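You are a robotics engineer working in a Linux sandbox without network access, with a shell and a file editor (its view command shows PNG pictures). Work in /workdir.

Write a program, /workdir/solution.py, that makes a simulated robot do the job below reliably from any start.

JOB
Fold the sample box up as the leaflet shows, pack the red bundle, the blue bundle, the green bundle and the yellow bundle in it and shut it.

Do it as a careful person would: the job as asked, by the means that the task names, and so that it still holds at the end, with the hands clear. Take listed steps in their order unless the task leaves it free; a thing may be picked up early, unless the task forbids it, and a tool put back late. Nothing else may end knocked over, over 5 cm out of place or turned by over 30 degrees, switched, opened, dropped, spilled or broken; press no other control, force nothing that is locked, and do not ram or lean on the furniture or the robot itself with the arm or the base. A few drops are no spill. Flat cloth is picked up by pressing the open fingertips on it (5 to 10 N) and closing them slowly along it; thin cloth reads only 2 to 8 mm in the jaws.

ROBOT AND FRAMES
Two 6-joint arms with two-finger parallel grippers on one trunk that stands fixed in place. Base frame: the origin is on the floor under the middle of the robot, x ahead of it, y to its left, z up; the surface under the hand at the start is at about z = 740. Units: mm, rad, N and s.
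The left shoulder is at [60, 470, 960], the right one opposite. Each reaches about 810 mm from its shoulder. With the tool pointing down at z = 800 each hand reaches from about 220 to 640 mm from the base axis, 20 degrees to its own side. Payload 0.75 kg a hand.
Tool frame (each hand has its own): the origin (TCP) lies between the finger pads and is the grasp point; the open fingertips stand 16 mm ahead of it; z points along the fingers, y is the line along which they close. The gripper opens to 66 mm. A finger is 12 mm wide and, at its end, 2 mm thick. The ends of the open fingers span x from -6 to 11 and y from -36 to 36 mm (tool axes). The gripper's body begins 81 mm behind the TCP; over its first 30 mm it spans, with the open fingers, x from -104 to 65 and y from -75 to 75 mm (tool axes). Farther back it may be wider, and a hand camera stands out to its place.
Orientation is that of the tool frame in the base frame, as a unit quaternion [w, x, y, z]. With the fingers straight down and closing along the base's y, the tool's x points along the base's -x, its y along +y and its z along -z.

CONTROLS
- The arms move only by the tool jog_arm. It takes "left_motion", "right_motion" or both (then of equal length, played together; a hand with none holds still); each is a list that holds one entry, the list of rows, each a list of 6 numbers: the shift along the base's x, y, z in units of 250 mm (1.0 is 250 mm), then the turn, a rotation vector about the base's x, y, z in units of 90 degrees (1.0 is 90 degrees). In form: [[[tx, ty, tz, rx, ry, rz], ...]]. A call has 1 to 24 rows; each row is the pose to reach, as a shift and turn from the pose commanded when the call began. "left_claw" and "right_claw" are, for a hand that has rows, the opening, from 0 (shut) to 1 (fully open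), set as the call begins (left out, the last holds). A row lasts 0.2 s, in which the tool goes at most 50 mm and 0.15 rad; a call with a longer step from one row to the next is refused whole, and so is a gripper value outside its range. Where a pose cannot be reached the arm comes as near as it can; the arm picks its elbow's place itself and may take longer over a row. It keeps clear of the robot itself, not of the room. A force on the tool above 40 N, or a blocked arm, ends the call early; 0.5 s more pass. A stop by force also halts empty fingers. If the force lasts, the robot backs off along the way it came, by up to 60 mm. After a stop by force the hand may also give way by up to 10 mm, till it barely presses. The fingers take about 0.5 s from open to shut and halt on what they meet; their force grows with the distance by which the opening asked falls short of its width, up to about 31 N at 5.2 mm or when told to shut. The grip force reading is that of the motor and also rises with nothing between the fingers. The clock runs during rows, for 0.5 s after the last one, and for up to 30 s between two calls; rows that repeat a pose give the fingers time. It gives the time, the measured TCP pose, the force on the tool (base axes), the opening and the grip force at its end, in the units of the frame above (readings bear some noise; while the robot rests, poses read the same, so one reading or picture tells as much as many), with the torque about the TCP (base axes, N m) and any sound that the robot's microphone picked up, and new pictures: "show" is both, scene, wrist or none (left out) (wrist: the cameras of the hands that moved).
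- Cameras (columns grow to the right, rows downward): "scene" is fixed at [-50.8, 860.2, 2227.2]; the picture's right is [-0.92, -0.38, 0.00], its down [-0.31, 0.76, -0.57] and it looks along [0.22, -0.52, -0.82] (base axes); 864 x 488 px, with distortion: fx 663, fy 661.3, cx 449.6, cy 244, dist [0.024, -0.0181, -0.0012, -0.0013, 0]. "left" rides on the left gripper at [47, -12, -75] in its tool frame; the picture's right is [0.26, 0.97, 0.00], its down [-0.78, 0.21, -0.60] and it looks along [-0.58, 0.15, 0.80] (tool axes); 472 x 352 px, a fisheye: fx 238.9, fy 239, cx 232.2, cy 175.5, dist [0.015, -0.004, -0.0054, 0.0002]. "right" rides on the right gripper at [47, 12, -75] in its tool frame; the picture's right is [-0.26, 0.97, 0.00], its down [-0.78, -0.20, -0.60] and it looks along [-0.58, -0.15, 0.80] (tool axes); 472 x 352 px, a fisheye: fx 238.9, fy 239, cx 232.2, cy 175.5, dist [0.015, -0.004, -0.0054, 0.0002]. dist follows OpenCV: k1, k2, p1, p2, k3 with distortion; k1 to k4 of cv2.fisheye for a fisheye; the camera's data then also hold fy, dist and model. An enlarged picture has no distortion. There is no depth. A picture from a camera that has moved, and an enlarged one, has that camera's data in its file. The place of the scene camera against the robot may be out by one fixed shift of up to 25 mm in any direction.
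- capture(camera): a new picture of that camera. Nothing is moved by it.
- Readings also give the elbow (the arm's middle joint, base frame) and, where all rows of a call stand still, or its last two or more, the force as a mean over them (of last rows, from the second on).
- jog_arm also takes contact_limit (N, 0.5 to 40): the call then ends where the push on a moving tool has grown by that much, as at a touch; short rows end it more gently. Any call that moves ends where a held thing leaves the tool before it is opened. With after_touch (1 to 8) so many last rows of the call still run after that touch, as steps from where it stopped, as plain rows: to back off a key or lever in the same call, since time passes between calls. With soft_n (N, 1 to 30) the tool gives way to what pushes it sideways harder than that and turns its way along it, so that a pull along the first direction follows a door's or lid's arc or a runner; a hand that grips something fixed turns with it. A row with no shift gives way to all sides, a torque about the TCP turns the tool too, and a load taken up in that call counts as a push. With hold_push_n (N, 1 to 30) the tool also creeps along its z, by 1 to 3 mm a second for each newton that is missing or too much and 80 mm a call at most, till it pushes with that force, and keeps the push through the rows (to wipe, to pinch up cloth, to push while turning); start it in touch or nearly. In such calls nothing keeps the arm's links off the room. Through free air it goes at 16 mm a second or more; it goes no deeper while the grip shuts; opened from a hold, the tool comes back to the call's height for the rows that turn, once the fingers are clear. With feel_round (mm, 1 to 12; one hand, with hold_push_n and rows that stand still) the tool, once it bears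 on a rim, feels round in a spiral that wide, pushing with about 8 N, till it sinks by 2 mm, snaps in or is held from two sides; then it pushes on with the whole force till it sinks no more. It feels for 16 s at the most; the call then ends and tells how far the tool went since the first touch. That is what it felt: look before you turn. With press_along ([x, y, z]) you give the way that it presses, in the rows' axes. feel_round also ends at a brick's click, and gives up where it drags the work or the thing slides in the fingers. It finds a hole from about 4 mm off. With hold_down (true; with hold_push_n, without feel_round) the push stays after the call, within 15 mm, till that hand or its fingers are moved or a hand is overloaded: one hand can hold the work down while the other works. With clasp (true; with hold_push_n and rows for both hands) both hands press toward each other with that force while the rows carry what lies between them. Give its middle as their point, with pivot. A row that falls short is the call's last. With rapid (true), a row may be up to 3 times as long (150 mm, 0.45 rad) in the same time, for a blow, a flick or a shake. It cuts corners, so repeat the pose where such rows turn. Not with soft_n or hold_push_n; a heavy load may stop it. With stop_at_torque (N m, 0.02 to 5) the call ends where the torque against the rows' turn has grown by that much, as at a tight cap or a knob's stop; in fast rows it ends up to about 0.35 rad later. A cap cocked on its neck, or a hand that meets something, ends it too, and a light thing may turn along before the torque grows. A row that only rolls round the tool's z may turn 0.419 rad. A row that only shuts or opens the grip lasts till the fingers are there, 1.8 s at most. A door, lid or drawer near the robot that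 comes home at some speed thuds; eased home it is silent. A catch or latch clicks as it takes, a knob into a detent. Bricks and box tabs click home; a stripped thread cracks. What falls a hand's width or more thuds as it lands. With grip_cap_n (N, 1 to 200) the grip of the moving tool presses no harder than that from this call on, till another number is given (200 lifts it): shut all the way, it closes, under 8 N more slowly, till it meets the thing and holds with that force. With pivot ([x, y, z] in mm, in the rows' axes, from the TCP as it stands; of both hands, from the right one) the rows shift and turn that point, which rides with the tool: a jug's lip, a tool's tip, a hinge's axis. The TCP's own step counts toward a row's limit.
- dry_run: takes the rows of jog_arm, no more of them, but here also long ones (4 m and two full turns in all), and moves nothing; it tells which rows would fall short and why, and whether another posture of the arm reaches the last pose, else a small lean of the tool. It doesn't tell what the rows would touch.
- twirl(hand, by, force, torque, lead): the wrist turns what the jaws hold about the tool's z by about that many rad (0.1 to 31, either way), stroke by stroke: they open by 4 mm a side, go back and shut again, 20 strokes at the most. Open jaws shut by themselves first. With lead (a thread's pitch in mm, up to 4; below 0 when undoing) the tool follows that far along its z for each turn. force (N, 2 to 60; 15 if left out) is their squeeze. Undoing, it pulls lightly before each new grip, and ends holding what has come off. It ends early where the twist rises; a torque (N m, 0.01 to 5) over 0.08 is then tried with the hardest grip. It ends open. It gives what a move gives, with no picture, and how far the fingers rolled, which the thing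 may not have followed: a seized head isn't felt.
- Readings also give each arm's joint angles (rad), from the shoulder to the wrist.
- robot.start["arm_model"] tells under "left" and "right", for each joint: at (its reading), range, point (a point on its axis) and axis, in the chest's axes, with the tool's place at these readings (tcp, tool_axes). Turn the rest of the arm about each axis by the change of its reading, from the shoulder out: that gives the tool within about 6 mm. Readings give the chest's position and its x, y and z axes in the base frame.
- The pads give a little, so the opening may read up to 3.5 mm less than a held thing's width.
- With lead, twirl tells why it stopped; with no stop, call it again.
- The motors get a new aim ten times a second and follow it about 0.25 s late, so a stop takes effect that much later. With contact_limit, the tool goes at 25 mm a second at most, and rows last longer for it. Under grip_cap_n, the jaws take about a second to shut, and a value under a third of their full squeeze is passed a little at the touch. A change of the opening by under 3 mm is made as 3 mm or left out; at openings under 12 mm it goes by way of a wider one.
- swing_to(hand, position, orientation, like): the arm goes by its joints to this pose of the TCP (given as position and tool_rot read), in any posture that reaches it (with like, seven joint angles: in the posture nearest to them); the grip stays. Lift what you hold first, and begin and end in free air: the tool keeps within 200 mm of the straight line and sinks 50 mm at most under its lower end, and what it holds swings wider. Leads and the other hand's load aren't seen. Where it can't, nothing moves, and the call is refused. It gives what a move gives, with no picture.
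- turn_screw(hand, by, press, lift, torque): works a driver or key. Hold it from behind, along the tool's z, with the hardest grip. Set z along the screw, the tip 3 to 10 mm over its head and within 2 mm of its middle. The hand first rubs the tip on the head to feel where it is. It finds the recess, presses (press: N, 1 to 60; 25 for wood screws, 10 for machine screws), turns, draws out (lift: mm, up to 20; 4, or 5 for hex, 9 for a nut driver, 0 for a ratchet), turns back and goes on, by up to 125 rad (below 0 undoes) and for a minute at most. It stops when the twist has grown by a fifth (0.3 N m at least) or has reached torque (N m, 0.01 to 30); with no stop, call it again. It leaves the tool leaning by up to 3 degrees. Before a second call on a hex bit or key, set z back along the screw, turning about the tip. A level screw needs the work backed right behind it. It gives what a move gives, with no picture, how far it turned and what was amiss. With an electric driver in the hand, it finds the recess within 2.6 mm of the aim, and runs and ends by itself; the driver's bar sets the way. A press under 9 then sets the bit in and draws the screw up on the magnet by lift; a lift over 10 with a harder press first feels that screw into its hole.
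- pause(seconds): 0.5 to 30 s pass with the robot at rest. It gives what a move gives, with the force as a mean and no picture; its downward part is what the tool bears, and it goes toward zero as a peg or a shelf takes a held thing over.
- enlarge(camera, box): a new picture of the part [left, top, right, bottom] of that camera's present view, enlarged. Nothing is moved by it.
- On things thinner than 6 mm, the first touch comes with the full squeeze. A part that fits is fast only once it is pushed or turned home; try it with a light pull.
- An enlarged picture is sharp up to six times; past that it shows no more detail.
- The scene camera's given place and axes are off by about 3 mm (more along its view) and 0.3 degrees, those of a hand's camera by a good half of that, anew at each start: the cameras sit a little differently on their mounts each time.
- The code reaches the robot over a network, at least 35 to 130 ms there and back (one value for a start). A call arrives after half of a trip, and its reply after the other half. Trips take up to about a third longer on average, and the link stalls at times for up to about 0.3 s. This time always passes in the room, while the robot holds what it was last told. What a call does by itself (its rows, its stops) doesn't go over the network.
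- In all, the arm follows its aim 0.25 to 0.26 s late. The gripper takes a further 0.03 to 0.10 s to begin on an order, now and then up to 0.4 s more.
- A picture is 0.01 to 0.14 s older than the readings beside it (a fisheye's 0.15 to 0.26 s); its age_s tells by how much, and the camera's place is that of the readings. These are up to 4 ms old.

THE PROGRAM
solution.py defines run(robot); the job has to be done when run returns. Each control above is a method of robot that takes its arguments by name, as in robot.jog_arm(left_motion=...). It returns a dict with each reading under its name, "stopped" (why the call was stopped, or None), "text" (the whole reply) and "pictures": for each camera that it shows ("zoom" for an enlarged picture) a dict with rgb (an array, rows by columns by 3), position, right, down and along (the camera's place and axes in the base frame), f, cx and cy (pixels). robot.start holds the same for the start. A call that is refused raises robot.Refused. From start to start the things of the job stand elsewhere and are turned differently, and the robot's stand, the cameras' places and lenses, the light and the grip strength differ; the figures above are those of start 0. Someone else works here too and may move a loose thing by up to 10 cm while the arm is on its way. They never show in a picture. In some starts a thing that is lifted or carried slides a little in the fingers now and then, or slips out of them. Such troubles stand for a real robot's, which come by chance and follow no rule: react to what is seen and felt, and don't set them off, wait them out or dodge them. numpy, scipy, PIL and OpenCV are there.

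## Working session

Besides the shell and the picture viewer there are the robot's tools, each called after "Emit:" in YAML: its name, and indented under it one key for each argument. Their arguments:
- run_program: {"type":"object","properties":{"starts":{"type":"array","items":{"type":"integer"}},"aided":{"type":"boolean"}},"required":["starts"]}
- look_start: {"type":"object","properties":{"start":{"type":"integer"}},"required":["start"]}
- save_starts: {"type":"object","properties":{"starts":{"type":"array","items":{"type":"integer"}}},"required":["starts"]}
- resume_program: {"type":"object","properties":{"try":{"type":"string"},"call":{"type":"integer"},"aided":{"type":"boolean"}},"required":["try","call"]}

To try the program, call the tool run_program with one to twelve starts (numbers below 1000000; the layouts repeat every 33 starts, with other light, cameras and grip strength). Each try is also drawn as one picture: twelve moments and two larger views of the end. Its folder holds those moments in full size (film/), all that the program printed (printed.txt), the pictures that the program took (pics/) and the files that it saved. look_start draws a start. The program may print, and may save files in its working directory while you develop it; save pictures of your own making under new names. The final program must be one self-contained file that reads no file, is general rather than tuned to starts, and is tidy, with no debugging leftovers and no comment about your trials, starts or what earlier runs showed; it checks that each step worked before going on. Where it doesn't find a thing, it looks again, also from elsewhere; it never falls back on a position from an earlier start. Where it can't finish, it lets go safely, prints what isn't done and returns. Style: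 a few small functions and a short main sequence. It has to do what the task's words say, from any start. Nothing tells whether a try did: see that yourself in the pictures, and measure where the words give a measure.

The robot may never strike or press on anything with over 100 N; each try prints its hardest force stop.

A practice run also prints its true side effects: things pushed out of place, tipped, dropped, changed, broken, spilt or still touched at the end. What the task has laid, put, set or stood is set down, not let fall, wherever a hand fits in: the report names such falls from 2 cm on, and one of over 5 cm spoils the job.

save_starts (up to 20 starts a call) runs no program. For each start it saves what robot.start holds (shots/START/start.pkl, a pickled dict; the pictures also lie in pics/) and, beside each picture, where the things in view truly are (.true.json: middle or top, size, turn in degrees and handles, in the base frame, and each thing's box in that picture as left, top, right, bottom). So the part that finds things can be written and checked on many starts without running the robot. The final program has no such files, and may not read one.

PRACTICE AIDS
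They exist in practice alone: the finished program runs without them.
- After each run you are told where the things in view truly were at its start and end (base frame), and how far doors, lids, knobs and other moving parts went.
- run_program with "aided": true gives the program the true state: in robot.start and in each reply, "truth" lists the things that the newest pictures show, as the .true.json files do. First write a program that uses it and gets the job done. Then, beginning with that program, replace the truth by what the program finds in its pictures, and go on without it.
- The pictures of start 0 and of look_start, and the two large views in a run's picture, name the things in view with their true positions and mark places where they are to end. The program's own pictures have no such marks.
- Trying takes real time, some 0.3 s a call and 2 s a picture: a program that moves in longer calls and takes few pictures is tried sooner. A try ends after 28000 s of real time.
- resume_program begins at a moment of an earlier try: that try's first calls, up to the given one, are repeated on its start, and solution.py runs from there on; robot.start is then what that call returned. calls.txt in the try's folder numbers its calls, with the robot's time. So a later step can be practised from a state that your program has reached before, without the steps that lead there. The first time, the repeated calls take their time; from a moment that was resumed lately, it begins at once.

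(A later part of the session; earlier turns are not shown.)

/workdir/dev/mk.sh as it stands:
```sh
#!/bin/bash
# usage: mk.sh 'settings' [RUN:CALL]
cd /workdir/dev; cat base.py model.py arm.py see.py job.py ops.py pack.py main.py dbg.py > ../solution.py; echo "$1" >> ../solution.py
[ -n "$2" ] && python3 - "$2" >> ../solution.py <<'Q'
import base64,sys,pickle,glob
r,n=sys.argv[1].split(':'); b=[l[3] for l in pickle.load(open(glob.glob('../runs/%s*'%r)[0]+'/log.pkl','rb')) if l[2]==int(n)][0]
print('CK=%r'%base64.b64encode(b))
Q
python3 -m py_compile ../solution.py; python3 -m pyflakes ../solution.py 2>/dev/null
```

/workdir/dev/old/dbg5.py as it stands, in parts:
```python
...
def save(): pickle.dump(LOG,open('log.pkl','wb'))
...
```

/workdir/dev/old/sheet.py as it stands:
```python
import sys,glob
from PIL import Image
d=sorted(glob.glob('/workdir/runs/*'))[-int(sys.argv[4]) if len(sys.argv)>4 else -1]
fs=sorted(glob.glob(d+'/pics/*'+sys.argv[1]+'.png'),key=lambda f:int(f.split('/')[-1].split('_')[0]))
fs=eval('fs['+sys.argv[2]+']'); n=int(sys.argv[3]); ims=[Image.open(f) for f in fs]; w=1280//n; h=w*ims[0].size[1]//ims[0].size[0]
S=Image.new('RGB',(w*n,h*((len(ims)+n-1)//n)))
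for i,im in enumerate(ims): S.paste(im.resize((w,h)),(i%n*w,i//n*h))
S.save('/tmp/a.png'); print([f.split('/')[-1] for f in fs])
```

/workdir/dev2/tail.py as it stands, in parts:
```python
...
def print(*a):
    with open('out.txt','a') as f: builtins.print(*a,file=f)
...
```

```bash
cd /workdir; cat src/6_main.py; cat src/2_arms.py
```

```text
# ---- The steps of the job ------------------------------------------------------------------------

STATIONS = {'far edges': (375, 50), 'tray': (400, 50), 'lid': (395, 150), 'packing': (388, 8)}


def station_place(job, station):
    """Where the box stands for a kind of work, so that both hands reach it well."""
    x, y = STATIONS[station]
    return vec(x, job.box.side * y, np.pi if job.box.side > 0 else 0)


def achieve(job, what, done, action, station=None, tries=4, **looking):
    """Do an action, with the box at a station, and look at the result, until it is done.
    The action is told how often it has been tried."""
    for tried in range(tries):
        if done():
            return
        if station:
            move_box(job, station)
        try:
            action(tried)
            job.look(**looking)
        except Failed as why:
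            print(f'Trouble in trying to {what}: {why}')
            job.let_go()
            job.look(**looking)
    if not done():
        raise Failed(f'could not {what}')


def bend_past(job, panel, least, action, station, **looking):
    """Work on a panel until it rests at more than the least angle."""
    what = f"fold the {panel.replace('_', ' ')}"
    achieve(job, what, lambda: job.box.angles[panel] > least, action, station, **looking)


def move_box(job, station):
    goal, slide = station_place(job, station), pull if job.box.angles['back_wall'] > 10 else drag
    achieve(job, 'slide the box into place', lambda: norm(job.box.gap_to(goal) * [1, 0.6, 200]) < 12,
            lambda _: slide(job, goal), tries=8)


def find_blank(job):
    for arm in job.arms:
        job.swing(arm, vec(350, arm.sign * 200, TABLE + 260), DOWN)
    for ahead in (0, 30, -30):
        place = calibrate(job, ahead)
        if place is not None:
            job.box = Box(place, -1 if np.cos(place[2]) > 0 else 1)
            job.front, job.back = job.arms[::job.box.side]
            job.front.end, job.back.end = 1, -1
            return
    raise Failed('the flat blank was not found')


def clear_bundles(job):
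    """Find the bundles and set aside those that lie where the blank has to go."""
    survey(job, BANDS)
    way = job.box.gap_to(station_place(job, 'far edges'))
    places = [job.box.place + u * way for u in (0.35, 0.7, 1)]
    places += [station_place(job, 'tray'), station_place(job, 'packing')]
    job.reserved = widened(np.any([shadow(Box(place)) for place in places], 0), 68)
    for colour in sorted(BANDS, key=lambda band: -abs(job.bundles[band].xy[1])):
        achieve(job, f'set the {colour} bundle aside',
                lambda: not job.reserved[norm(GRID - job.bundles[colour].xy, axis=2) < CELL].all(),
                lambda _: park(job, colour))
    job.look()


def start_creases(job):
    """Raise the outer panels' edges off the mat, so that a fingertip gets behind them."""
    for station, roll, pair in (('far edges', 42, dict(far_side=-65, far_wing=265)),
                                ('tray', 42, dict(near_side=-55, near_wing=245)),
                                ('tray', 40, dict(inner_wall=0, flap=0))):
        def still_flat():
            return [Pinch(arm, panel, pair[panel]) for arm, panel in zip((job.front, job.back), pair)
                    if job.box.angles[panel] < 13]

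        achieve(job, 'start the creases', lambda: not still_flat(), lambda _: crimp(job, still_flat(), roll),
                station, **dict.fromkeys(pair, (0, 40)))


def fold_sides(job):
    for side, arm in (('far_side', job.front), ('near_side', job.back)):
        ranges = {side: (5, 115), **dict.fromkeys(children(side), (-60, 20))}
        bend_past(job, side, 87, lambda tried: fold_side(job, arm, side, 156 + 5 * min(tried, 2)), 'tray',
                  focus=0, **ranges)


def fold_ear_pair(job, end, least):
    arm, top = (job.front, 148) if end == 'front' else (job.back, 157)
    for ear in (f'far_{end}_ear', f'near_{end}_ear'):
        bend_past(job, ear, least, lambda tried: fold_ear(job, arm, ear, top + 3 * tried), 'tray',
                  focus=0, **{ear: (-50, 110)})


def fold_ears(job):
    """Fold the ears in; the back ones a little farther, or the back wall would jam under them."""
    fold_ear_pair(job, 'front', 72)
    fold_ear_pair(job, 'back', 82)


def close_front(job):
    """Raise the front wall and roll it over until both tabs have clicked."""
    bend_past(job, 'front_wall', 30, lambda _: lift_front(job), 'tray',
              focus=-30, front_wall=(0, 70), inner_wall=(5, 45))
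    clicks = job.clicks
    guesses = [dict(zip(DOUBLE_WALL, angles)) for angles in ((46, 1, 19), (50, 55, 35), (90, 72, 107))]
    bend_past(job, 'front_wall', 80, lambda _: roll_front(job), 'tray',
              focus=-30, guesses=guesses, front_wall=(20, 92))
    achieve(job, 'click the tabs home', lambda: job.clicks >= clicks + 2 and job.box.angles['wall_top'] > 80,
            lambda tried: lock_front(job, 11 + 3 * tried), 'tray',
            focus=-30, far_back_ear=(50, 110), near_back_ear=(50, 110))


def lift_back(job):
    bend_past(job, 'back_wall', 22, lambda _: lift_lid(job), 'lid', tries=2, focus=160, back_wall=(0, 70))


def raise_back(job):
    """Raise the back wall once the back ears are well in; if it jams, fold them farther."""
    fold_ear_pair(job, 'back', 82)
    try:
        lift_back(job)
    except Failed:
        fold_ear_pair(job, 'back', 87)
        lift_back(job)


def fold_lid_edges(job):
    """Bend the wings and the flap in, and see that the back wall has stayed up."""
    def fold_wing(tried):
        fold_on_lid(job, wing, 240, hand(job.back, 35), (-35 * outward(wing)[0], 225), 163 + 3 * tried)

    def fold_flap(tried):
        fold_on_lid(job, 'flap', 0, hand(job.back, 0, 90), (0, 182), 106 + 6 * tried)

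    for wing in ('far_wing', 'near_wing'):
        bend_past(job, wing, 89, fold_wing, 'lid', focus=160, back_wall=(0, 70), **{wing: (5, 120)})
    bend_past(job, 'flap', 55, fold_flap, 'lid', focus=160, back_wall=(0, 70), flap=(5, 100))
    lift_back(job)


def pack(job):
    move_box(job, 'packing')
    job.reserved = widened(shadow(job.box) > 0, 75)
    for colour in BANDS:
        achieve(job, f'pack the {colour} bundle', lambda: colour in packed(job),
                lambda _: put_in_box(job, colour), focus=0)


def shut(job):
    """Shut the lid and see that it stays down."""
    pressed_home = False

    def angle():
        return job.box.angles['back_wall'] + job.box.angles['lid']

    def close_lid(_):
        nonlocal pressed_home
        pressed_home = False
        if angle() < 150:
            swing_lid(job)
        tuck_flap(job)
        pressed_home = True

    guesses = dict(back_wall=51, lid=48, flap=62), dict(back_wall=88, lid=93, flap=87)
    achieve(job, 'shut the lid', lambda: pressed_home and angle() > 168, close_lid,
            focus=0, guesses=guesses, back_wall=(25, 91), lid=(0, 100))


STEPS = {
    'find the blank': find_blank,
    'clear room for it': clear_bundles,
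    'start its creases': start_creases,
    'fold the sides up': fold_sides,
    'fold the ears in': fold_ears,
    'roll the front wall over': close_front,
    'raise the back wall': raise_back,
    'fold the wings and the flap in': fold_lid_edges,
    'pack the bundles': pack,
    'shut the box': shut,
}


def run(robot):
    job = Job(robot)
    for number, step in enumerate(STEPS.values()):
        try:
            step(job)
        except Failed as why:
            job.let_go()
            print(f"Stopped: {why}. Not done: {', '.join(list(STEPS)[number:])}.")
            return
    print('The box is folded, packed and shut.')
# ---- The arms ------------------------------------------------------------------------------------
# A pose is (point, axes) or (point, axes, push).

JOINTS = [0, 1, 3, 4, 5, 6]  # the readings that belong to real joints
TIP = 16.0  # from the TCP to the fingertips
STIFFNESS = vec(60, 200, 175, 60, 60, 15)  # N m per rad
FRICTION = vec(4, 11.5, 9, 3, 2.7, 5) / 1e3  # rad by which a joint trails its command
SAG = vec(0, 36, 31, 70, 70, 0) / 1e6  # rad per mm of lever under the hand's weight


class Arm:
    """One arm's kinematics, for a chosen point at its fingertips.

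    offsets holds its calibration: six for the joints, three for the base, three for the camera.
    q is the posture as read, goal the one wanted, sent the one commanded."""

    def __init__(self, name, start):
        model, chest = start['arm_model'][name], UP * start['chest position'][2]
        self.name, self.sign = name, 1 if name == 'left' else -1
        self.q0, self.limits = vec(*model['at'])[JOINTS], vec(*model['range'])[JOINTS]
        self.pivots = vec(*model['point'])[JOINTS] + chest
        self.joint_axes = [unit(model['axis'][joint]) for joint in JOINTS]
        self.axes0 = Rotation.from_matrix(vec(*model['tool_axes']).T).as_matrix()
        self.tip0 = vec(*model['tcp']) + chest + TIP * self.axes0[:, 2]
        self.shoulder = self.pivots[0][:2]
        self.offsets, self.point, self.trail = np.zeros(12), np.zeros(3), np.zeros(6)
        self.q = self.goal = self.sent = self.q0
        self.push, self.colour_cast, self.end = NO_PUSH, (0, 0), self.sign

    def read(self, reply):
        self.q = vec(*reply[f'{self.name}_joint angles'])[JOINTS]
        self.width, self.squeeze = reply[f'{self.name}_gripper_width'], reply[f'{self.name}_grasp_force']
        self.support = reply[f'{self.name}_contact_force'][2]

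    def chain(self, q, point=(0, 0, 0)):
        """Position, axes and Jacobian of a point of the hand at these joint angles."""
        turn, shift, pivots, axes = np.eye(3), np.zeros(3), [], []
        for axis, pivot, angle in zip(self.joint_axes, self.pivots, q - self.q0):
            pivots.append(turn @ pivot + shift)
            axes.append(turn @ axis)
            x, y, z = axis
            skew = vec([0, -z, y], [z, 0, -x], [-y, x, 0])
            joint = np.eye(3) + np.sin(angle) * skew + (1 - np.cos(angle)) * skew @ skew
            turn, shift = turn @ joint, shift + turn @ (pivot - joint @ pivot)
        position = turn @ (self.tip0 + self.axes0 @ point) + shift
        jacobian = np.hstack([np.cross(axes, position - vec(*pivots)), axes]).T
        return position, turn @ self.axes0, jacobian

    def pose(self, q):
        """Where the chosen point truly is at these joint readings."""
        position, axes, _ = self.chain(q + self.offsets[:6], self.point)
        return position + self.offsets[6:9], axes

    def tcp(self, q):
        """The TCP as the robot itself reckons it."""
        position, axes, _ = self.chain(q)
        return position - TIP * axes[:, 2], axes

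    def twist(self):
        """How far the hand is twisted from the line to its shoulder."""
        return self.sign * np.degrees(self.goal[5])

    def solve(self, point, axes, q):
        """The joint readings near q for a true pose, and by how much they miss it."""
        weight = vec(1, 1, 1, 100, 100, 100)
        low, high = self.limits[:, 0] + [0.1, 0.1, 0.25, 0.1, 0.1, 0.05], self.limits[:, 1] - 0.05
        for _ in range(60):
            here, here_axes, jacobian = self.chain(q + self.offsets[:6], self.point)
            miss = np.r_[point - self.offsets[6:9] - here, rotvec(axes @ here_axes.T)] * weight
            if norm(miss) < 0.05:
                break
            jacobian = jacobian * weight[:, None]
            step = np.linalg.solve(jacobian.T @ jacobian + 10 * np.eye(6), jacobian.T @ miss)
            q = np.clip(q + step * min(1, 0.3 / np.abs(step).max()), low, high)
        return q, norm(miss)

    def command(self, q, push=NO_PUSH):
        """Take q as the goal; gives what the soft joints must be told to stand there and push."""
        self.trail = np.clip(self.trail + (q - self.goal) / 0.002, -1, 1)
        self.goal, self.push = q, push
        _, axes, jacobian = self.chain(q)
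        lever = jacobian[2] + np.cross(jacobian[3:].T, -130 * axes[:, 2])[:, 2]
        torque = self.chain(q, self.point)[2][:3].T @ push / 1000
        return q + SAG * lever + FRICTION * self.trail + torque / STIFFNESS

    def settle(self):
        """Take the arm's present posture as its goal and its command, as the robot does at a stop."""
        self.goal, self.trail = self.q, np.zeros(6)
        self.sent = self.command(self.q)

    def camera(self, picture, q):
        """The true place and axes of the hand's camera for a picture taken at q."""
        position, axes, _ = self.chain(q, self.point)
        true_position, true_axes = self.pose(q)
        error = true_axes @ axes.T
        eye = true_position + error @ (vec(*picture['position']) - position) + true_axes @ self.offsets[9:]
        given = vec(picture['right'], picture['down'], picture['along']).T
        return eye, error @ Rotation.from_matrix(given).as_matrix()


def interpolate(paths, step):
    """Cut the arms' lists of poses into equally many rows of at most step mm."""
    rows = {arm: [(*arm.pose(arm.goal), arm.push)] for arm in paths}
    for index in range(max(map(len, paths.values()))):
        legs = {}
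        for arm, path in paths.items():
            point, axes, push = rows[arm][-1]
            to_point, to_axes, to_push = (*path[min(index, len(path) - 1)], NO_PUSH)[:3]
            legs[arm] = to_point - point, rotvec(to_axes @ axes.T), to_push - push
        count = 1 + int(max((norm(leg, axis=1) / [step, 0.09, 5]).max() for leg in legs.values()))
        for arm, (shift, turn, more) in legs.items():
            point, axes, push = rows[arm][-1]
            rows[arm] += [(point + shift * u, rotation(turn * u) @ axes, push + more * u)
                          for u in np.arange(1, count + 1) / count]
    return {arm: poses[1:] for arm, poses in rows.items()}


def subdivide(commands):
    """Put in as many joint commands between these as keep each row within jog_arm's limits."""
    rows = {arm: [arm.sent] for arm in commands}
    for row in zip(*commands.values()):
        legs = [(*arm.tcp(rows[arm][-1]), *arm.tcp(q)) for arm, q in zip(commands, row)]
        parts = 1 + int(max(max(norm(to_point - point) / 47, norm(rotvec(to_axes @ axes.T)) / 0.14)
                            for point, axes, to_point, to_axes in legs))
        for arm, q in zip(commands, row):
            rows[arm] += list(np.linspace(rows[arm][-1], q, parts + 1)[1:])
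    return {arm: postures[1:] for arm, postures in rows.items()}


class Rig:
    """Both arms, moved through poses in the base frame."""

    def __init__(self, robot):
        self.robot, self.clicks, self.jolted, self.holder = robot, 0, False, None
        self.arms = [Arm(name, robot.start) for name in ('left', 'right')]
        self.read(robot.start)

    def read(self, reply):
        self.reply = reply
        for arm in self.arms:
            arm.read(reply)

    def call(self, control, **args):
        """Use one of the robot's controls; a call that is refused, stopped or falls short fails."""
        try:
            reply = getattr(self.robot, control)(**args)
        except self.robot.Refused as why:
            raise Failed(why) from why
        self.read(reply)
        heard = [line for line in reply['text'].splitlines() if line.startswith('heard')]
        self.clicks += sum(line.count('click') for line in heard)
        trouble = reply['stopped'] or [text for key, text in reply.items() if 'out of reach' in key]
        if trouble:
            self.jolted = True
            for arm in self.arms:
                arm.settle()
            raise Failed(trouble)

    def pause(self, seconds):
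        self.call('pause', seconds=seconds)

    def swing(self, arm, point, axes):
        """Bring an arm through free air to a pose."""
        arm.goal = arm.q
        posture = arm.command(arm.solve(point, axes, arm.q)[0])
        position, tool_axes = arm.tcp(posture)
        x, y, z, w = Rotation.from_matrix(tool_axes).as_quat()
        self.call('swing_to', hand=arm.name, position=position.tolist(), orientation=[w, x, y, z],
                  like=np.insert(posture, 2, 0).tolist())
        arm.sent = posture

    def resync(self):
        """A stop leaves the commanded poses unknown; a swing to where the hands are sets them anew."""
        if self.jolted:
            for arm in self.arms:
                self.swing(arm, *arm.pose(arm.goal))
        self.jolted = False

    def move(self, paths, step=30, hold=0, slack=6, **options):
        """Lead each arm through its list of poses, step mm a row, then stand for hold rows."""
        plans = {}
        for arm, poses in interpolate(paths, step).items():
            q, plans[arm] = arm.goal, []
            for point, axes, push in poses:
                q, miss = arm.solve(point, axes, q)
                if miss > slack:
                    raise Failed(f'the {arm.name} arm cannot reach {point.round()}')
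                plans[arm].append((q, push))
        self.play({arm: [arm.command(*row) for row in plan + plan[-1:] * hold]
                   for arm, plan in plans.items()}, **options)

    def play(self, commands, jaws=(), show='none', **options):
        """Send joint commands as rows of jog_arm; jaws gives openings in mm."""
        rows = subdivide(commands)
        count = max(map(len, rows.values()))
        for first in range(0, count, 24):
            args = dict(options, show=show if first + 24 >= count else 'none')
            parts = {arm: postures[first:first + 24] for arm, postures in rows.items()}
            for arm, part in parts.items():
                origin, origin_axes = arm.tcp(arm.sent)
                args[f'{arm.name}_motion'] = [[
                    np.r_[(position - origin) / 250, rotvec(axes @ origin_axes.T) / (np.pi / 2)].tolist()
                    for position, axes in map(arm.tcp, part)]]
                if arm in jaws:
                    args[f'{arm.name}_claw'] = float(np.clip(jaws[arm] / OPEN, 0, 1))
            self.call('jog_arm', **args)
            for arm, part in parts.items():
                arm.sent = part[-1]

    def rise(self, arms, height=100):
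        """Stop pushing and go straight up."""
        poses = {arm: arm.pose(arm.goal) for arm in arms}
        self.move({arm: [(point, axes), (vec(*point[:2], max(point[2], TABLE + height)), axes)]
                   for arm, (point, axes) in poses.items()}, step=20, slack=60)

    def unwind(self):
        """Roll a wrist that is twisted far round part of the way back."""
        for arm in self.arms:
            if abs(arm.goal[5]) > 1.8:
                self.play({arm: [arm.command(np.r_[arm.goal[:5], np.copysign(1.5, arm.goal[5])])]})

    def let_go(self):
        """Open both hands where they are and lift them clear, the one that holds the box down last."""
        for _ in range(3):
            for arm in self.arms:
                arm.goal = arm.q
            with suppress(Failed):
                self.move({arm: [arm.pose(arm.q)] for arm in self.arms}, hold=2, slack=60,
                          jaws={arm: max(arm.width + 12, 30) for arm in self.arms})
                for arm in sorted(self.arms, key=lambda which: which is self.holder):
                    self.rise([arm])
                return

    def views(self, paths, **options):
        """Move, and give a view from each hand that moved."""
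        self.move(paths, hold=2, show='wrist', **options)
        return [View(self.reply['pictures'][arm.name], arm) for arm in paths]
```

```bash
cd /workdir; ls runs/084_start1066; cat runs/084_start1066/printed.txt; wc -l runs/084_start1066/calls.txt; sed -n '290,430p' runs/084_start1066/calls.txt | cut -c1-170
```

```text
calls.txt
film
film.png
pics
printed.txt
solution.py
Trouble in trying to fold the front wall: stopped in row 5 (left hand): the force on the tool passed its limit at 40 N (the readings are from after the stop); the commanded pose is now the measured one
Trouble in trying to fold the front wall: stopped in row 4 (left hand): the held thing left the tool; the commanded pose is now the measured one
Trouble in trying to fold the front wall: stopped in row 4 (left hand): the held thing left the tool; the commanded pose is now the measured one
Trouble in trying to fold the front wall: stopped in row 4 (left hand): the held thing left the tool; the commanded pose is now the measured one
Stopped: could not fold the front wall. Not done: roll the front wall over, raise the back wall, fold the wings and the flap in, pack the bundles, shut the box.
380 runs/084_start1066/calls.txt
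290 638.6 s jog_arm
291 639.8 s jog_arm
292 642.1 s jog_arm
293 643.7 s jog_arm
294 647.2 s jog_arm
295 650.4 s jog_arm
296 653.6 s jog_arm
297 656.8 s jog_arm
298 658.2 s jog_arm
299 659.8 s jog_arm
300 661.3 s jog_arm
301 663.6 s jog_arm
302 665.4 s jog_arm
303 666.6 s jog_arm
304 671.3 s jog_arm
305 673.2 s jog_arm
306 674.0 s swing_to
307 674.9 s swing_to
308 679.9 s jog_arm
309 681.2 s jog_arm
310 683.1 s jog_arm
311 684.9 s jog_arm
312 685.9 s jog_arm
313 688.3 s jog_arm
314 690.1 s jog_arm
315 692.0 s jog_arm
316 697.0 s jog_arm
317 698.6 s jog_arm
318 700.4 s jog_arm
319 702.6 s jog_arm
320 705.9 s jog_arm
321 707.3 s jog_arm
322 708.7 s jog_arm
323 711.6 s jog_arm
324 713.7 s jog_arm
325 715.3 s jog_arm
326 716.7 s jog_arm
327 718.5 s jog_arm
328 720.3 s jog_arm
329 721.5 s jog_arm
330 726.2 s jog_arm
331 728.0 s jog_arm
332 728.9 s swing_to
333 729.7 s swing_to
334 737.0 s jog_arm
335 738.6 s jog_arm
336 740.4 s jog_arm
337 742.6 s jog_arm
338 745.9 s jog_arm
339 747.3 s jog_arm
340 748.7 s jog_arm
341 751.5 s jog_arm
342 753.7 s jog_arm
343 755.4 s jog_arm
344 756.8 s jog_arm
345 758.6 s jog_arm
346 760.4 s jog_arm
347 761.7 s jog_arm
348 766.2 s jog_arm
349 768.0 s jog_arm
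350 768.9 s swing_to
351 769.7 s swing_to
352 774.6 s jog_arm
353 775.8 s jog_arm
354 777.4 s jog_arm
355 779.3 s jog_arm
356 780.3 s jog_arm
357 782.7 s jog_arm
358 784.5 s jog_arm
359 786.4 s jog_arm
360 791.3 s jog_arm
361 792.9 s jog_arm
362 794.8 s jog_arm
363 797.2 s jog_arm
364 800.2 s jog_arm
365 801.6 s jog_arm
366 803.1 s jog_arm
367 805.9 s jog_arm
368 807.5 s jog_arm
369 809.4 s jog_arm
370 810.8 s jog_arm
371 812.6 s jog_arm
372 814.5 s jog_arm
373 815.7 s jog_arm
374 820.4 s jog_arm
375 822.2 s jog_arm
376 823.1 s swing_to
377 823.9 s swing_to
378 827.9 s jog_arm
379 828.9 s jog_arm
380 830.0 s jog_arm
```

```bash
cd /workdir; ls runs/084_start1066/pics | grep png | tail -50 | tr '\n' ' '; echo; sed -n '225,310p' runs/084_start1066/calls.txt | awk '{printf "%s:%s:%s ", $1,$2,substr($4,1,3)}'; echo; cat dev2/mk.sh; cat dev2/tail.py; cat dev/sheet.py
```

```text
207_left.png 207_right.png 231_left.png 231_right.png 232_left.png 232_right.png 251_left.png 251_right.png 252_left.png 252_right.png 271_left.png 271_right.png 272_left.png 272_right.png 290_left.png 290_right.png 291_left.png 291_right.png 310_left.png 310_right.png 311_left.png 311_right.png 324_left.png 324_right.png 325_left.png 325_right.png 351_left.png 351_right.png 353_left.png 353_right.png 362_left.png 362_right.png 363_left.png 363_right.png 379_left.png 379_right.png 380_left.png 380_right.png 398_left.png 398_right.png 399_left.png 399_right.png 408_left.png 408_right.png 409_left.png 409_right.png 425_left.png 425_right.png 426_left.png 426_right.png 
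225:479.3:jog 226:480.5:jog 227:482.1:jog 228:484.6:jog 229:486.8:jog 230:488.6:jog 231:491.9:jog 232:493.3:jog 233:495.2:jog 234:497.0:jog 235:501.6:jog 236:503.7:pau 237:506.2:jog 238:509.8:jog 239:512.4:jog 240:516.0:pau 241:518.5:jog 242:519.9:jog 243:522.9:jog 244:524.1:jog 245:525.8:jog 246:528.2:jog 247:530.5:jog 248:532.3:jog 249:536.1:jog 250:537.5:jog 251:539.3:jog 252:541.1:jog 253:545.8:jog 254:547.9:pau 255:550.3:jog 256:554.0:jog 257:556.6:jog 258:560.2:pau 259:562.6:jog 260:564.0:jog 261:567.1:jog 262:568.5:jog 263:570.1:jog 264:572.5:jog 265:574.5:jog 266:576.4:jog 267:582.1:jog 268:583.5:jog 269:585.3:jog 270:587.4:jog 271:588.4:jog 272:593.9:jog 273:595.3:jog 274:598.9:pau 275:602.0:jog 276:603.4:jog 277:606.0:jog 278:610.7:jog 279:612.5:jog 280:619.0:jog 281:620.6:jog 282:622.4:jog 283:624.0:jog 284:628.5:jog 285:630.5:jog 286:632.5:jog 287:633.9:jog 288:636.1:jog 289:637.4:jog 290:638.6:jog 291:639.8:jog 292:642.1:jog 293:643.7:jog 294:647.2:jog 295:650.4:jog 296:653.6:jog 297:656.8:jog 298:658.2:jog 299:659.8:jog 300:661.3:jog 301:663.6:jog 302:665.4:jog 303:666.6:jog 304:671.3:jog 305:673.2:jog 306:674.0:swi 307:674.9:swi 308:679.9:jog 309:681.2:jog 310:683.1:jog 
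#!/bin/bash
# usage: mk.sh 'settings' [RUN:CALL]
cd /workdir/src; cat [1-6]_*.py ../dev2/tail.py > ../solution.py; echo "$1" >> ../solution.py
[ -n "$2" ] && python3 - "$2" >> ../solution.py <<'Q'
import base64,sys,pickle,glob
r,n=sys.argv[1].split(':'); print('CK=%r'%base64.b64encode(pickle.load(open(glob.glob('../runs/%s*'%r)[0]+'/log.pkl','rb'))['states'][int(n)]))
Q
python3 -m py_compile ../solution.py


import builtins, pickle, base64, zlib, traceback
np.set_printoptions(precision=1, suppress=True, linewidth=200)
def print(*a):
    with open('out.txt','a') as f: builtins.print(*a,file=f)
SHORT={'right side':'near_side','left side':'far_side','right front ear':'near_front_ear','left front ear':'far_front_ear','right back ear':'near_back_ear','left back ear':'far_back_ear','front wall':'front_wall','wall top':'wall_top','inner wall':'inner_wall','back wall':'back_wall','lid':'lid','right lid wing':'near_wing','left lid wing':'far_wing','lid flap':'flap'}
NCALL=[0]; LOG=[]; STATES={}; FIRST=0; LAST=99; CK=None; EXP=None
def truth(job):
    T={}
    for t in job.reply.get('truth',[]):
        if t['name']=='sample box': T['box']=(t['centre'],t['yaw'],t['tilt'])
        n=SHORT.get(t['name'][11:])
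        if n and job.box and job.box.side<0: n=n.replace('near','X').replace('far','near').replace('X','far')
        if n: T[n]=t['now']; T[n+'@']=t['centre']
    return T
def state(g):
    d={k:v for k,v in vars(g).items() if k not in('robot','reply','views_of_box','arms','front','back','box','holder')}
    d['bundles']={k:tuple(v) for k,v in g.bundles.items()}
    return zlib.compress(pickle.dumps(dict(d=d,arms=[vars(a) for a in g.arms],box=vars(g.box),n=NCALL[0])))
def restore(robot):
    S=pickle.loads(zlib.decompress(base64.b64decode(CK))); g=Job.__new__(Job); vars(g).update(S['d']); g.holder=None; g.robot=robot; g.arms=[]; g.views_of_box=[]
    g.bundles={k:Bundle(*v) for k,v in g.bundles.items()}
    for v in S['arms']: a=Arm.__new__(Arm); vars(a).update(v); g.arms.append(a)
    g.box=Box.__new__(Box); vars(g.box).update(S['box']); g.front,g.back=g.arms[::g.box.side]; g.read(robot.start); NCALL[0]=S['n']
    return g
PARTS=[((-25,25),(-75,75),(-115,-90)),((40,62),(-35,35),(-108,-88)),((-117,-45),(-21,21),(-152,-112)),((-30,30),(-40,40),(-215,-115)),((-12,15),(-45,45),(-90,-45))]
PTS=np.array([[x,y,z] for b in PARTS for x in np.linspace(*b[0],4) for y in np.linspace(*b[1],7) for z in np.linspace(*b[2],4)])
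def clearance(g):
    F=[]
    for a in g.arms:
        p,R=a.pose(a.q); F.append((p-R@a.point,R))
    best=1e9
    for (p,R),(q,Q) in(F,F[::-1]):
        X=(PTS@R.T+p-q)@Q
        for b in PARTS:
            b=np.array(b); best=min(best,norm(X-np.clip(X,b[:,0],b[:,1]),axis=1).min())
    return best
_call=Rig.call
def _c(self,name,**k):
    err=None
    try: _call(self,name,**k)
    except Failed as e: err=e
    r=self.reply; NCALL[0]+=1; s=''
    if self.box and name=='jog_arm':
        for a in self.arms:
            if a.name+'_motion' in k:
                p=a.pose(a.q)[0]; B=self.box.axes
                s+='%s %.0f,%.0f,%.0f e %.0f,%.0f,%.0f F %.0f,%.0f,%.0f w%.0f  '%(a.name[0],*self.box.local(p),*((p-a.pose(a.goal)[0])@B),*(vec(*r[a.name+'_contact_force'])@B),a.width)
        if clearance(self)<5: print('   CLOSE',NCALL[0],round(clearance(self)))
    LOG.append((NCALL[0],name,s,truth(self)))
    snd=[l for l in r.get('text','').split('\n') if l.startswith('heard')]
    if snd: print('   SOUND',NCALL[0],snd)
    if err: raise err
Rig.call=_c
_look=Job.look; LOOKS=[]
def _l(job,focus=60,guesses=({},),**ranges):
    before=job.box.copy()
    _look(job,focus,guesses,**ranges)
    box=job.box; T={}
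    for l in LOG[-3:]: T.update(l[3])
    s='   look %d %.0f,%.0f,%.1f'%(NCALL[0],*box.place[:2],np.degrees(box.place[2])%360)
    if 'box' in T: s+=' d(%.1f,%.1f,%.1f)'%(*(box.place[:2]-T['box'][0][:2]),(np.degrees(box.place[2])-T['box'][1]+180)%360-180)+(' TILT %d'%T['box'][2] if T['box'][2]>1 else '')
    for n in CREASES:
        if n in ranges or abs(T.get(n,box.angles[n])-box.angles[n])>6: s+=' %s=%.0f'%(n,box.angles[n])+('/%.0f'%T[n] if n in T else '')
    print(s); STATES[NCALL[0]]=state(job)
Job.look=_l
def run(robot):
    job=restore(robot) if CK else Job(robot)
    try:
        if CK: job.look()
        if EXP: return EXP(job)
        for name,step in list(STEPS.items())[FIRST:LAST]:
            print('STEP',name,NCALL[0]); step(job)
        builtins.print('ok',NCALL[0])
    except Failed as why:
        job.let_go(); print('FAILED',why); builtins.print('FAILED',why)
    except Exception:
        builtins.print(traceback.format_exc())
    finally:
        pickle.dump(dict(log=LOG,states=STATES),open('log.pkl','wb'))
import sys,glob,os,re
from PIL import Image, ImageDraw
runs=sorted(glob.glob(f'runs/{sys.argv[1]}_*'))
for part,chunk in enumerate([runs[i:i+4] for i in range(0,len(runs),4)]):
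    sheet=Image.new('RGB',(472*4,352*len(chunk)))
    for r,d in enumerate(chunk):
        nums=sorted({int(os.path.basename(p)[:3]) for p in glob.glob(d+'/pics/*_left.png')} & {int(os.path.basename(p)[:3]) for p in glob.glob(d+'/pics/*_right.png')})
        picks=[(nums[-3],'left'),(nums[-3],'right'),(nums[-1],'left'),(nums[-2],'right')]
        for c,(n,s) in enumerate(picks):
            im=Image.open(f'{d}/pics/{n:03d}_{s}.png').convert('RGB')
            ImageDraw.Draw(im).text((5,5),f'{d[5:]} {n} {s}',fill='yellow')
            sheet.paste(im,(472*c,352*r))
    sheet.save(f'/tmp/sheet{part}.png')
```

```bash
cd /workdir; python3 - <<'E'
from PIL import Image, ImageDraw
d='runs/084_start1066/pics/'
nums=[310,324,325,351,353,363,380,399]
sheet=Image.new('RGB',(472*4,352*4))
k=0
for n in nums:
    for s in ('left','right'):
        try: im=Image.open(f'{d}{n}_{s}.png').convert('RGB')
        except Exception as e: print(e); k+=1; continue
        ImageDraw.Draw(im).text((5,5),f'{n} {s}',fill='yellow')
        sheet.paste(im,(472*(k%4),352*(k//4))); k+=1
sheet.save('/tmp/f1066.png')
E
ls runs/084_start1066/film
```

```text
00_0s.png
01_42s.png
02_72s.png
03_113s.png
04_160s.png
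05_200s.png
06_284s.png
07_353s.png
08_485s.png
09_671s.png
10_746s.png
11_830s.png
```

View /tmp/f1066.png

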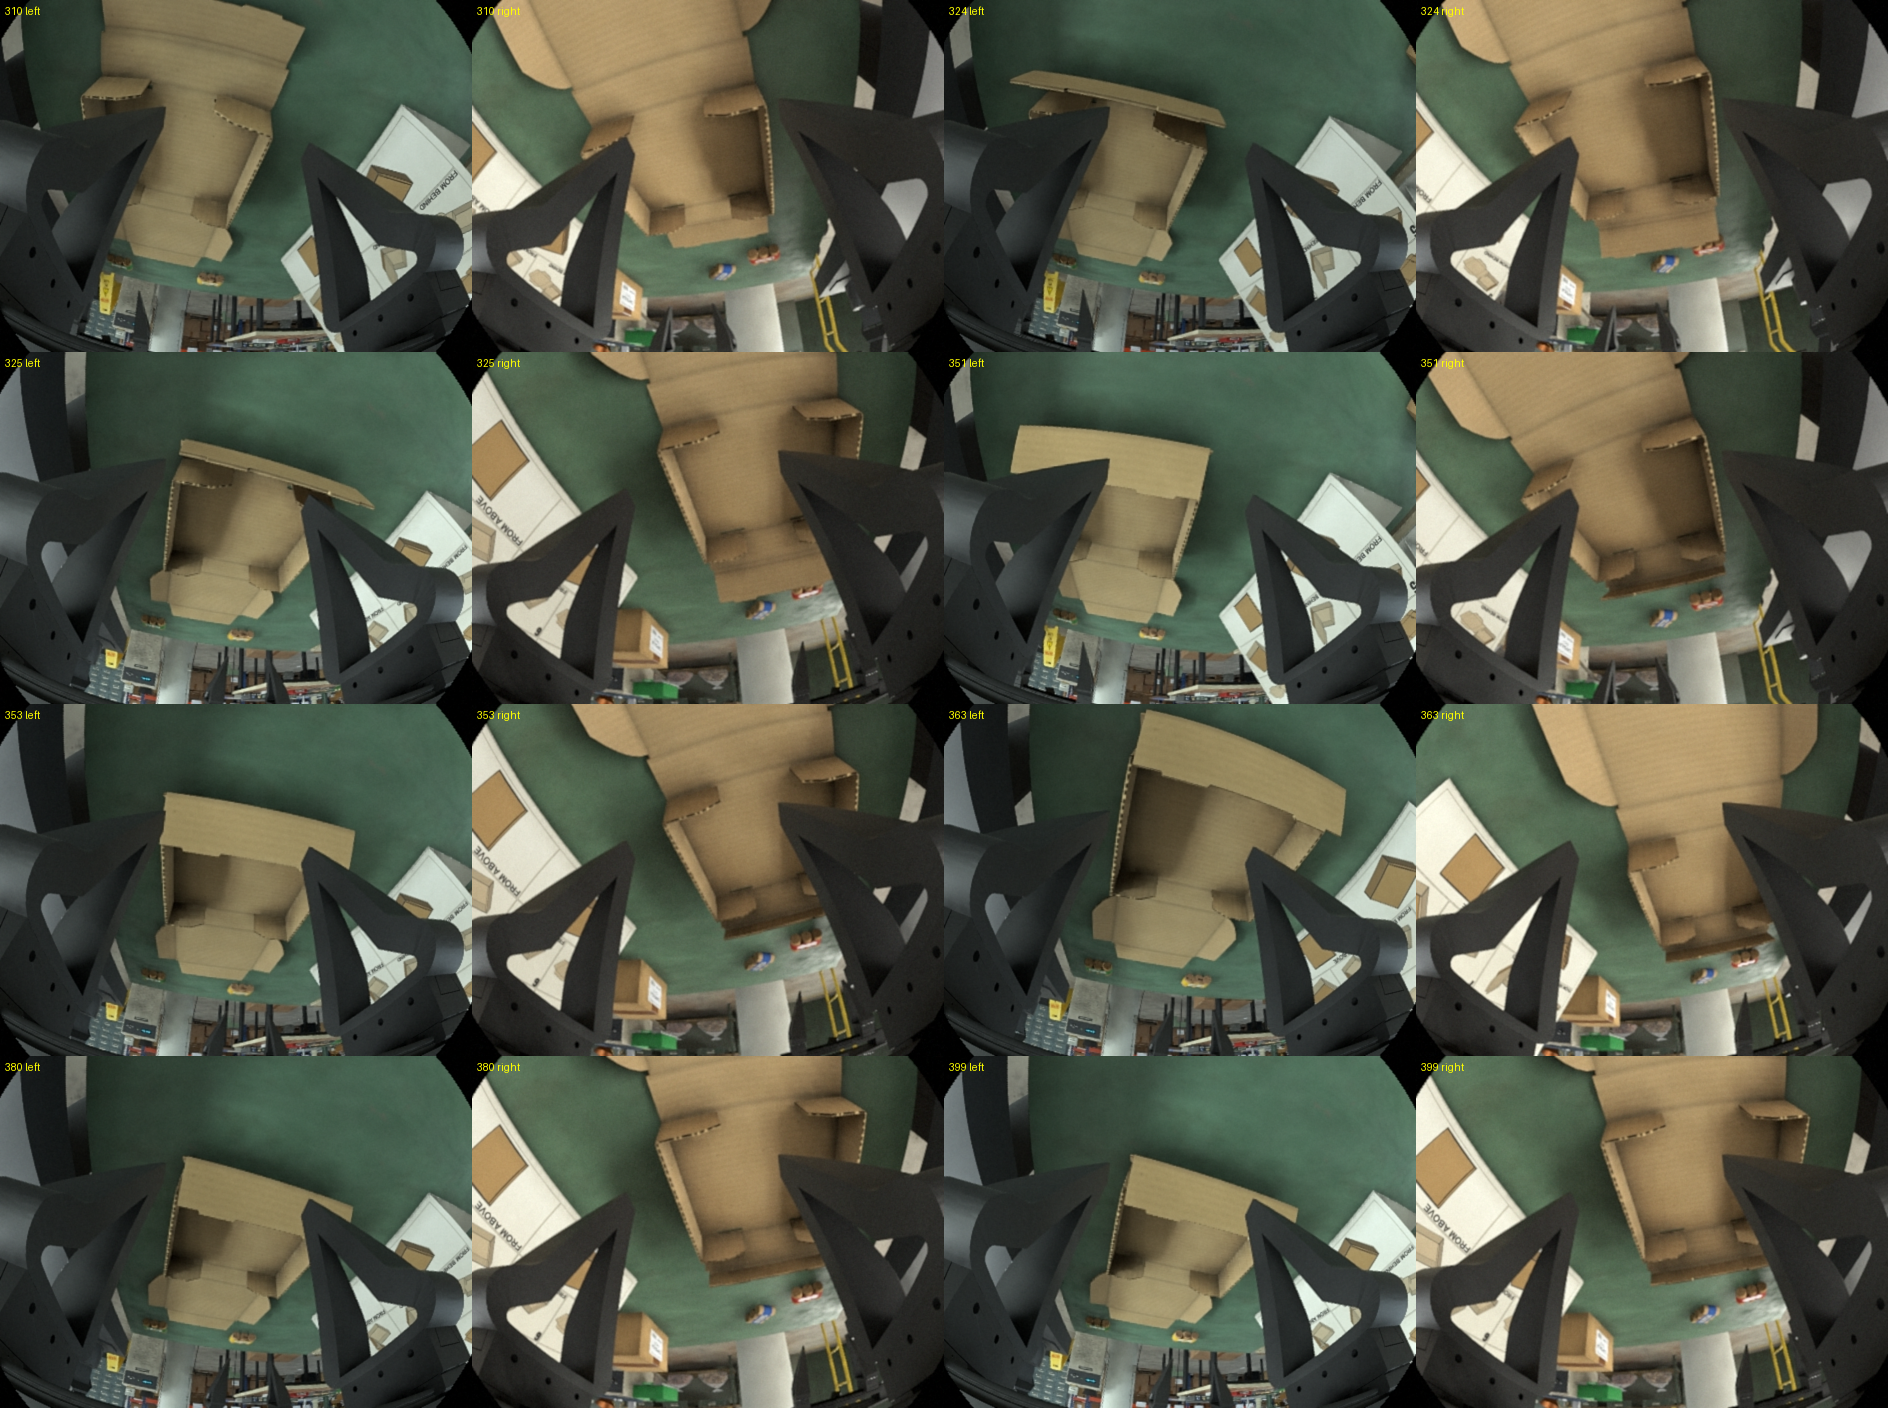

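```bash
cd /workdir/dev2; ./mk.sh 'LAST=6'; cat lg.py; cat sm.sh; sed -n 1,110p ../src/1_blank.py
```

```text
import sys,glob,pickle
L=pickle.load(open(glob.glob('/workdir/runs/%s*'%sys.argv[1])[0]+'/log.pkl','rb'))['log']
names=sys.argv[4].split(',') if len(sys.argv)>4 else ['back_wall','lid','near_wing','far_wing','flap']
for n,name,s,T in L:
    if int(sys.argv[2])<=n<=int(sys.argv[3]):
        print(n,name[:3],s,' '.join('%s=%.0f'%(''.join(w[0] for w in k.split('_')),T[k]) for k in names if k in T),'box %.0f,%.0f,%.0f y%.0f t%.0f'%(*T['box'][0],T['box'][1]%360,T['box'][2]) if 'box' in T else '')
#!/bin/bash
for d in /workdir/runs/$1_*; do echo "== $(basename $d): $(cat $d/printed.txt | tail -1 | cut -c1-100)"; sed -n "/STEP $2/,/STEP $3/p" $d/out.txt | grep -v '^STEP' | sed -E 's/^ +look ([0-9]+) [^ ]+ (d\([^)]*\))?/\1/; s/back_wall/bw/g; s/front_wall/fw/g; s/_wing/W/g; s/inner_wall/iw/g; s/wall_top/wt/g; s/ [a-z]+_[a-z]+_ear=[^ ]+//g; s/Trouble in trying to //; s/\(the readings.*//; s/; the commanded.*//; s/heard: //' | tr '\n' '|' ; echo; done
"""Fold the sample box up from its flat blank, pack the four bundles in it and shut it.

Folded card springs back, so a panel is bent past its final angle and held there for a moment.
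One hand holds the box down while the other folds. After each action the hand cameras measure
the box's place and creases, and the action is repeated until they show it done.

Lengths are in mm, forces in N and torques in N mm. The angles of creases, hands and bundles
are in degrees; those of joints and the box's heading are in rad.
"""
import copy
from collections import namedtuple
from contextlib import suppress

import cv2
import numpy as np
from numpy.linalg import norm
from scipy.spatial.transform import Rotation

TABLE = 740.0
UP = np.array([0.0, 0.0, 1.0])
DOWN = np.diag([-1.0, 1.0, -1.0])  # tool axes with the fingers down, closing along y
NO_PUSH = np.zeros(3)
OPEN = 66


class Failed(Exception):
    """Something that could not be carried through."""


# ---- Geometry ------------------------------------------------------------------------------------

def vec(*values):
    return np.array(values, float)


def unit(v):
    return np.asarray(v, float) / norm(v)


def dots(a, b):
    return (a * b).sum(-1, keepdims=True)


def rotation(vector):
    return Rotation.from_rotvec(vector).as_matrix()


def rotvec(matrix):
    return Rotation.from_matrix(matrix).as_rotvec()


def turned(x=0, y=0, z=0):
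    """The rotation by these degrees about z, then y, then x."""
    return Rotation.from_euler('XYZ', [x, y, z], degrees=True).as_matrix()


def inside(corners, points):
    """Which of the points lie within the polygon."""
    a = vec(*corners)
    b = np.roll(a, -1, 0)
    x, y = points[:, :1], points[:, 1:2]
    slope = (b[:, 0] - a[:, 0]) / (b[:, 1] - a[:, 1] + 1e-12)
    crossings = ((a[:, 1] > y) != (b[:, 1] > y)) & (x < a[:, 0] + slope * (y - a[:, 1]))
    return crossings.sum(1) % 2 == 1


# ---- The box -------------------------------------------------------------------------------------
# Its frame has the origin on the table under the middle of its base, x toward the robot and y
# toward the lid. A panel hangs from its parent at a crease, which bears the panel's name.

Panel = namedtuple('Panel', 'parent pivot outward corners')


def blank_panels():
    """The panels as they lie in the flat blank."""
    def lengthwise(parent, y, half):
        return Panel(parent, (0, y), (0, np.sign(y)), half + [(-u, v) for u, v in half[::-1]])

    def sideways(sign, parent, x, y, outward, corners):
        return Panel(parent, (sign * x, y), outward, [(sign * u, v) for u, v in corners][::sign])

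    panels = {
        'base': lengthwise(None, 0, [(96.5, -91.6), (96.5, 91.6)]),
        'front_wall': lengthwise('base', -91.6, [(98, -140.6), (98, -97), (96.5, -91.6)]),
        'wall_top': lengthwise('front_wall', -140.6, [(94, -147.5), (94, -140.6)]),
        'inner_wall': lengthwise('wall_top', -147.5, [
            (36, -194.3), (37, -197), (70, -197), (71, -194.3), (91, -194.3), (94, -147.5)]),
        'back_wall': lengthwise('base', 91.6, [(96.5, 91.6), (96.5, 140.6)]),
        'lid': lengthwise('back_wall', 140.6, [(92.6, 140.6), (92.6, 313.6)]),
        'flap': lengthwise('lid', 313.6, [(87.3, 313.6), (75.7, 354.3)]),
    }
    for where, sign in (('near', 1), ('far', -1)):
        side = f'{where}_side'
        panels[side] = sideways(sign, 'base', 96.5, 0, (sign, 0), [
            (96.5, -88.8), (145.8, -88.8), (145.8, 88.8), (96.5, 88.8)])
        panels[f'{where}_front_ear'] = sideways(sign, side, 122, -88.1, (0, -1), [
            (99.7, -148.3), (133.8, -148.3), (143.6, -128.5), (143.6, -88.8), (99.7, -88.8)])
        panels[f'{where}_back_ear'] = sideways(sign, side, 122, 88.1, (0, 1), [
            (99.7, 88.8), (143.6, 88.8), (143.6, 125), (133.8, 144.7), (99.7, 144.7)])
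        panels[f'{where}_wing'] = sideways(sign, 'lid', 92.1, 227, (sign, 0), [
            (92.6, 147.4), (101, 149), (109, 154), (117, 163), (124, 175), (133, 192), (133, 291),
            (92.6, 307.3)])
    return panels


PANELS = blank_panels()
NAMES = list(PANELS)
CREASES = NAMES[1:]
TAB_SLOTS = [[(35, -87.4), (35, -82.8), (71.5, -82.8), (71.5, -87.4)],
             [(-71.5, -87.4), (-71.5, -82.8), (-35, -82.8), (-35, -87.4)]]
```

Emit:
run_program:
  starts: [1066]
  aided: true

```text
start 1066: the program ran to its end; ended at 642 s after 289 calls; force stops 0; side effects: none; picture: runs/085_start1066/film.png
truly, at the start (base frame, mm): sample box middle [443.0, 116.0, 741.0], turned -179.0 degrees; bundle middle [328.0, 359.0, 752.0], turned 4.0 degrees; sample box inside top [443.0, 114.0, 743.0], turned -179.0 degrees; bundle middle [439.0, 422.0, 752.0], turned 55.0 degrees; bundle middle [312.0, -268.0, 752.0], turned -19.0 degrees; bundle middle [539.0, -316.0, 752.0], turned 130.0 degrees; sample box right lid wing middle [338.0, -117.0, 741.0], turned to 0.0 degrees (shut 90.0, open 0.0); sample box right back ear middle [325.0, -3.0, 741.0], turned to 0.0 degrees (shut 90.0, open 0.0); sample box lid middle [449.0, -111.0, 741.0], turned to 0.0 degrees (shut 90.0, open 0.0); sample box back wall middle [446.0, 0.0, 741.0], turned to -0.0 degrees (shut 90.0, open 0.0); sample box lid flap middle [452.0, -218.0, 741.0], turned to 0.0 degrees (shut 90.0, open 0.0); sample box right front ear middle [320.0, 231.0, 741.0], turned to -0.0 degrees (shut 90.0, open 0.0); sample box front wall middle [441.0, 232.0, 741.0], turned to -0.0 degrees (shut 90.0, open 0.0); sample box wall top middle [440.0, 260.0, 741.0], turned to -0.0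 degrees (shut 90.0, open 0.0); sample box inner wall middle [439.0, 288.0, 741.0], turned to 0.0 degrees (shut 90.0, open 0.0); sample box right side middle [322.0, 113.0, 741.0], turned to 0.0 degrees (shut 90.0, open 0.0)
truly, at the end (base frame, mm): sample box middle [402.0, 47.0, 742.0], turned -179.0 degrees; bundle middle [328.0, 359.0, 752.0], turned 4.0 degrees; sample box inside top [402.0, 45.0, 743.0], turned -179.0 degrees; bundle middle [439.0, 422.0, 752.0], turned 55.0 degrees; bundle middle [277.0, -409.0, 752.0], turned 1.0 degrees; bundle middle [539.0, -360.0, 752.0], turned -179.0 degrees; sample box left back ear middle [472.0, -40.0, 766.0], turned to 89.1 degrees (shut 90.0, open 0.0); sample box wall top middle [400.0, 136.0, 791.0], turned to 89.4 degrees (shut 90.0, open 0.0); sample box back wall middle [404.0, -69.0, 742.0], turned to -0.0 degrees (shut 90.0, open 0.0); sample box front wall middle [400.0, 139.0, 766.0], turned to 89.4 degrees (shut 90.0, open 0.0); sample box inner wall middle [400.0, 132.0, 766.0], turned to 89.8 degrees (shut 90.0, open 0.0); sample box right back ear middle [334.0, -41.0, 766.0], turned to 92.6 degrees (shut 90.0, open 0.0); sample box left side middle [498.0, 49.0, 766.0], turned to 90.0 degrees (shut 90.0, open 0.0); sample box left lid wing middle [516.0, -182.0, 748.0], turned to 18.6 degrees (shut 90.0, open 0.0); sample box lid middle [406.0, -180.0, 741.0], turned to 0.0 degrees (shut 90.0, open 0.0); sample box right side middle [305.0, 45.0, 766.0], turned to 90.0 degrees (shut 90.0, open 0.0)
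truly, parts that move: sample box right lid wing turns from 90 (shut) to 0 (open) degrees: 0 at the start, 0 to 42.7 on the way, 16 at the end; sample box right back ear turns from 90 (shut) to 0 (open) degrees: 0 at the start, -64.3 to 162.4 on the way, 92.6 at the end; sample box lid turns from 90 (shut) to 0 (open) degrees: 0 at the start, 0 to 0 on the way, 0 at the end; sample box back wall turns from 90 (shut) to 0 (open) degrees: -0 at the start, -0 to -0 on the way, -0 at the end; sample box lid flap turns from 90 (shut) to 0 (open) degrees: 0 at the start, 0 to 40.5 on the way, 19.6 at the end; sample box right front ear turns from 90 (shut) to 0 (open) degrees: -0 at the start, -64.3 to 150.9 on the way, 89.6 at the end; sample box front wall turns from 90 (shut) to 0 (open) degrees: -0 at the start, -0.1 to 90.5 on the way, 89.4 at the end; sample box wall top turns from 90 (shut) to 0 (open) degrees: -0 at the start, -0.3 to 97.4 on the way, 89.4 at the end
ok 289
```

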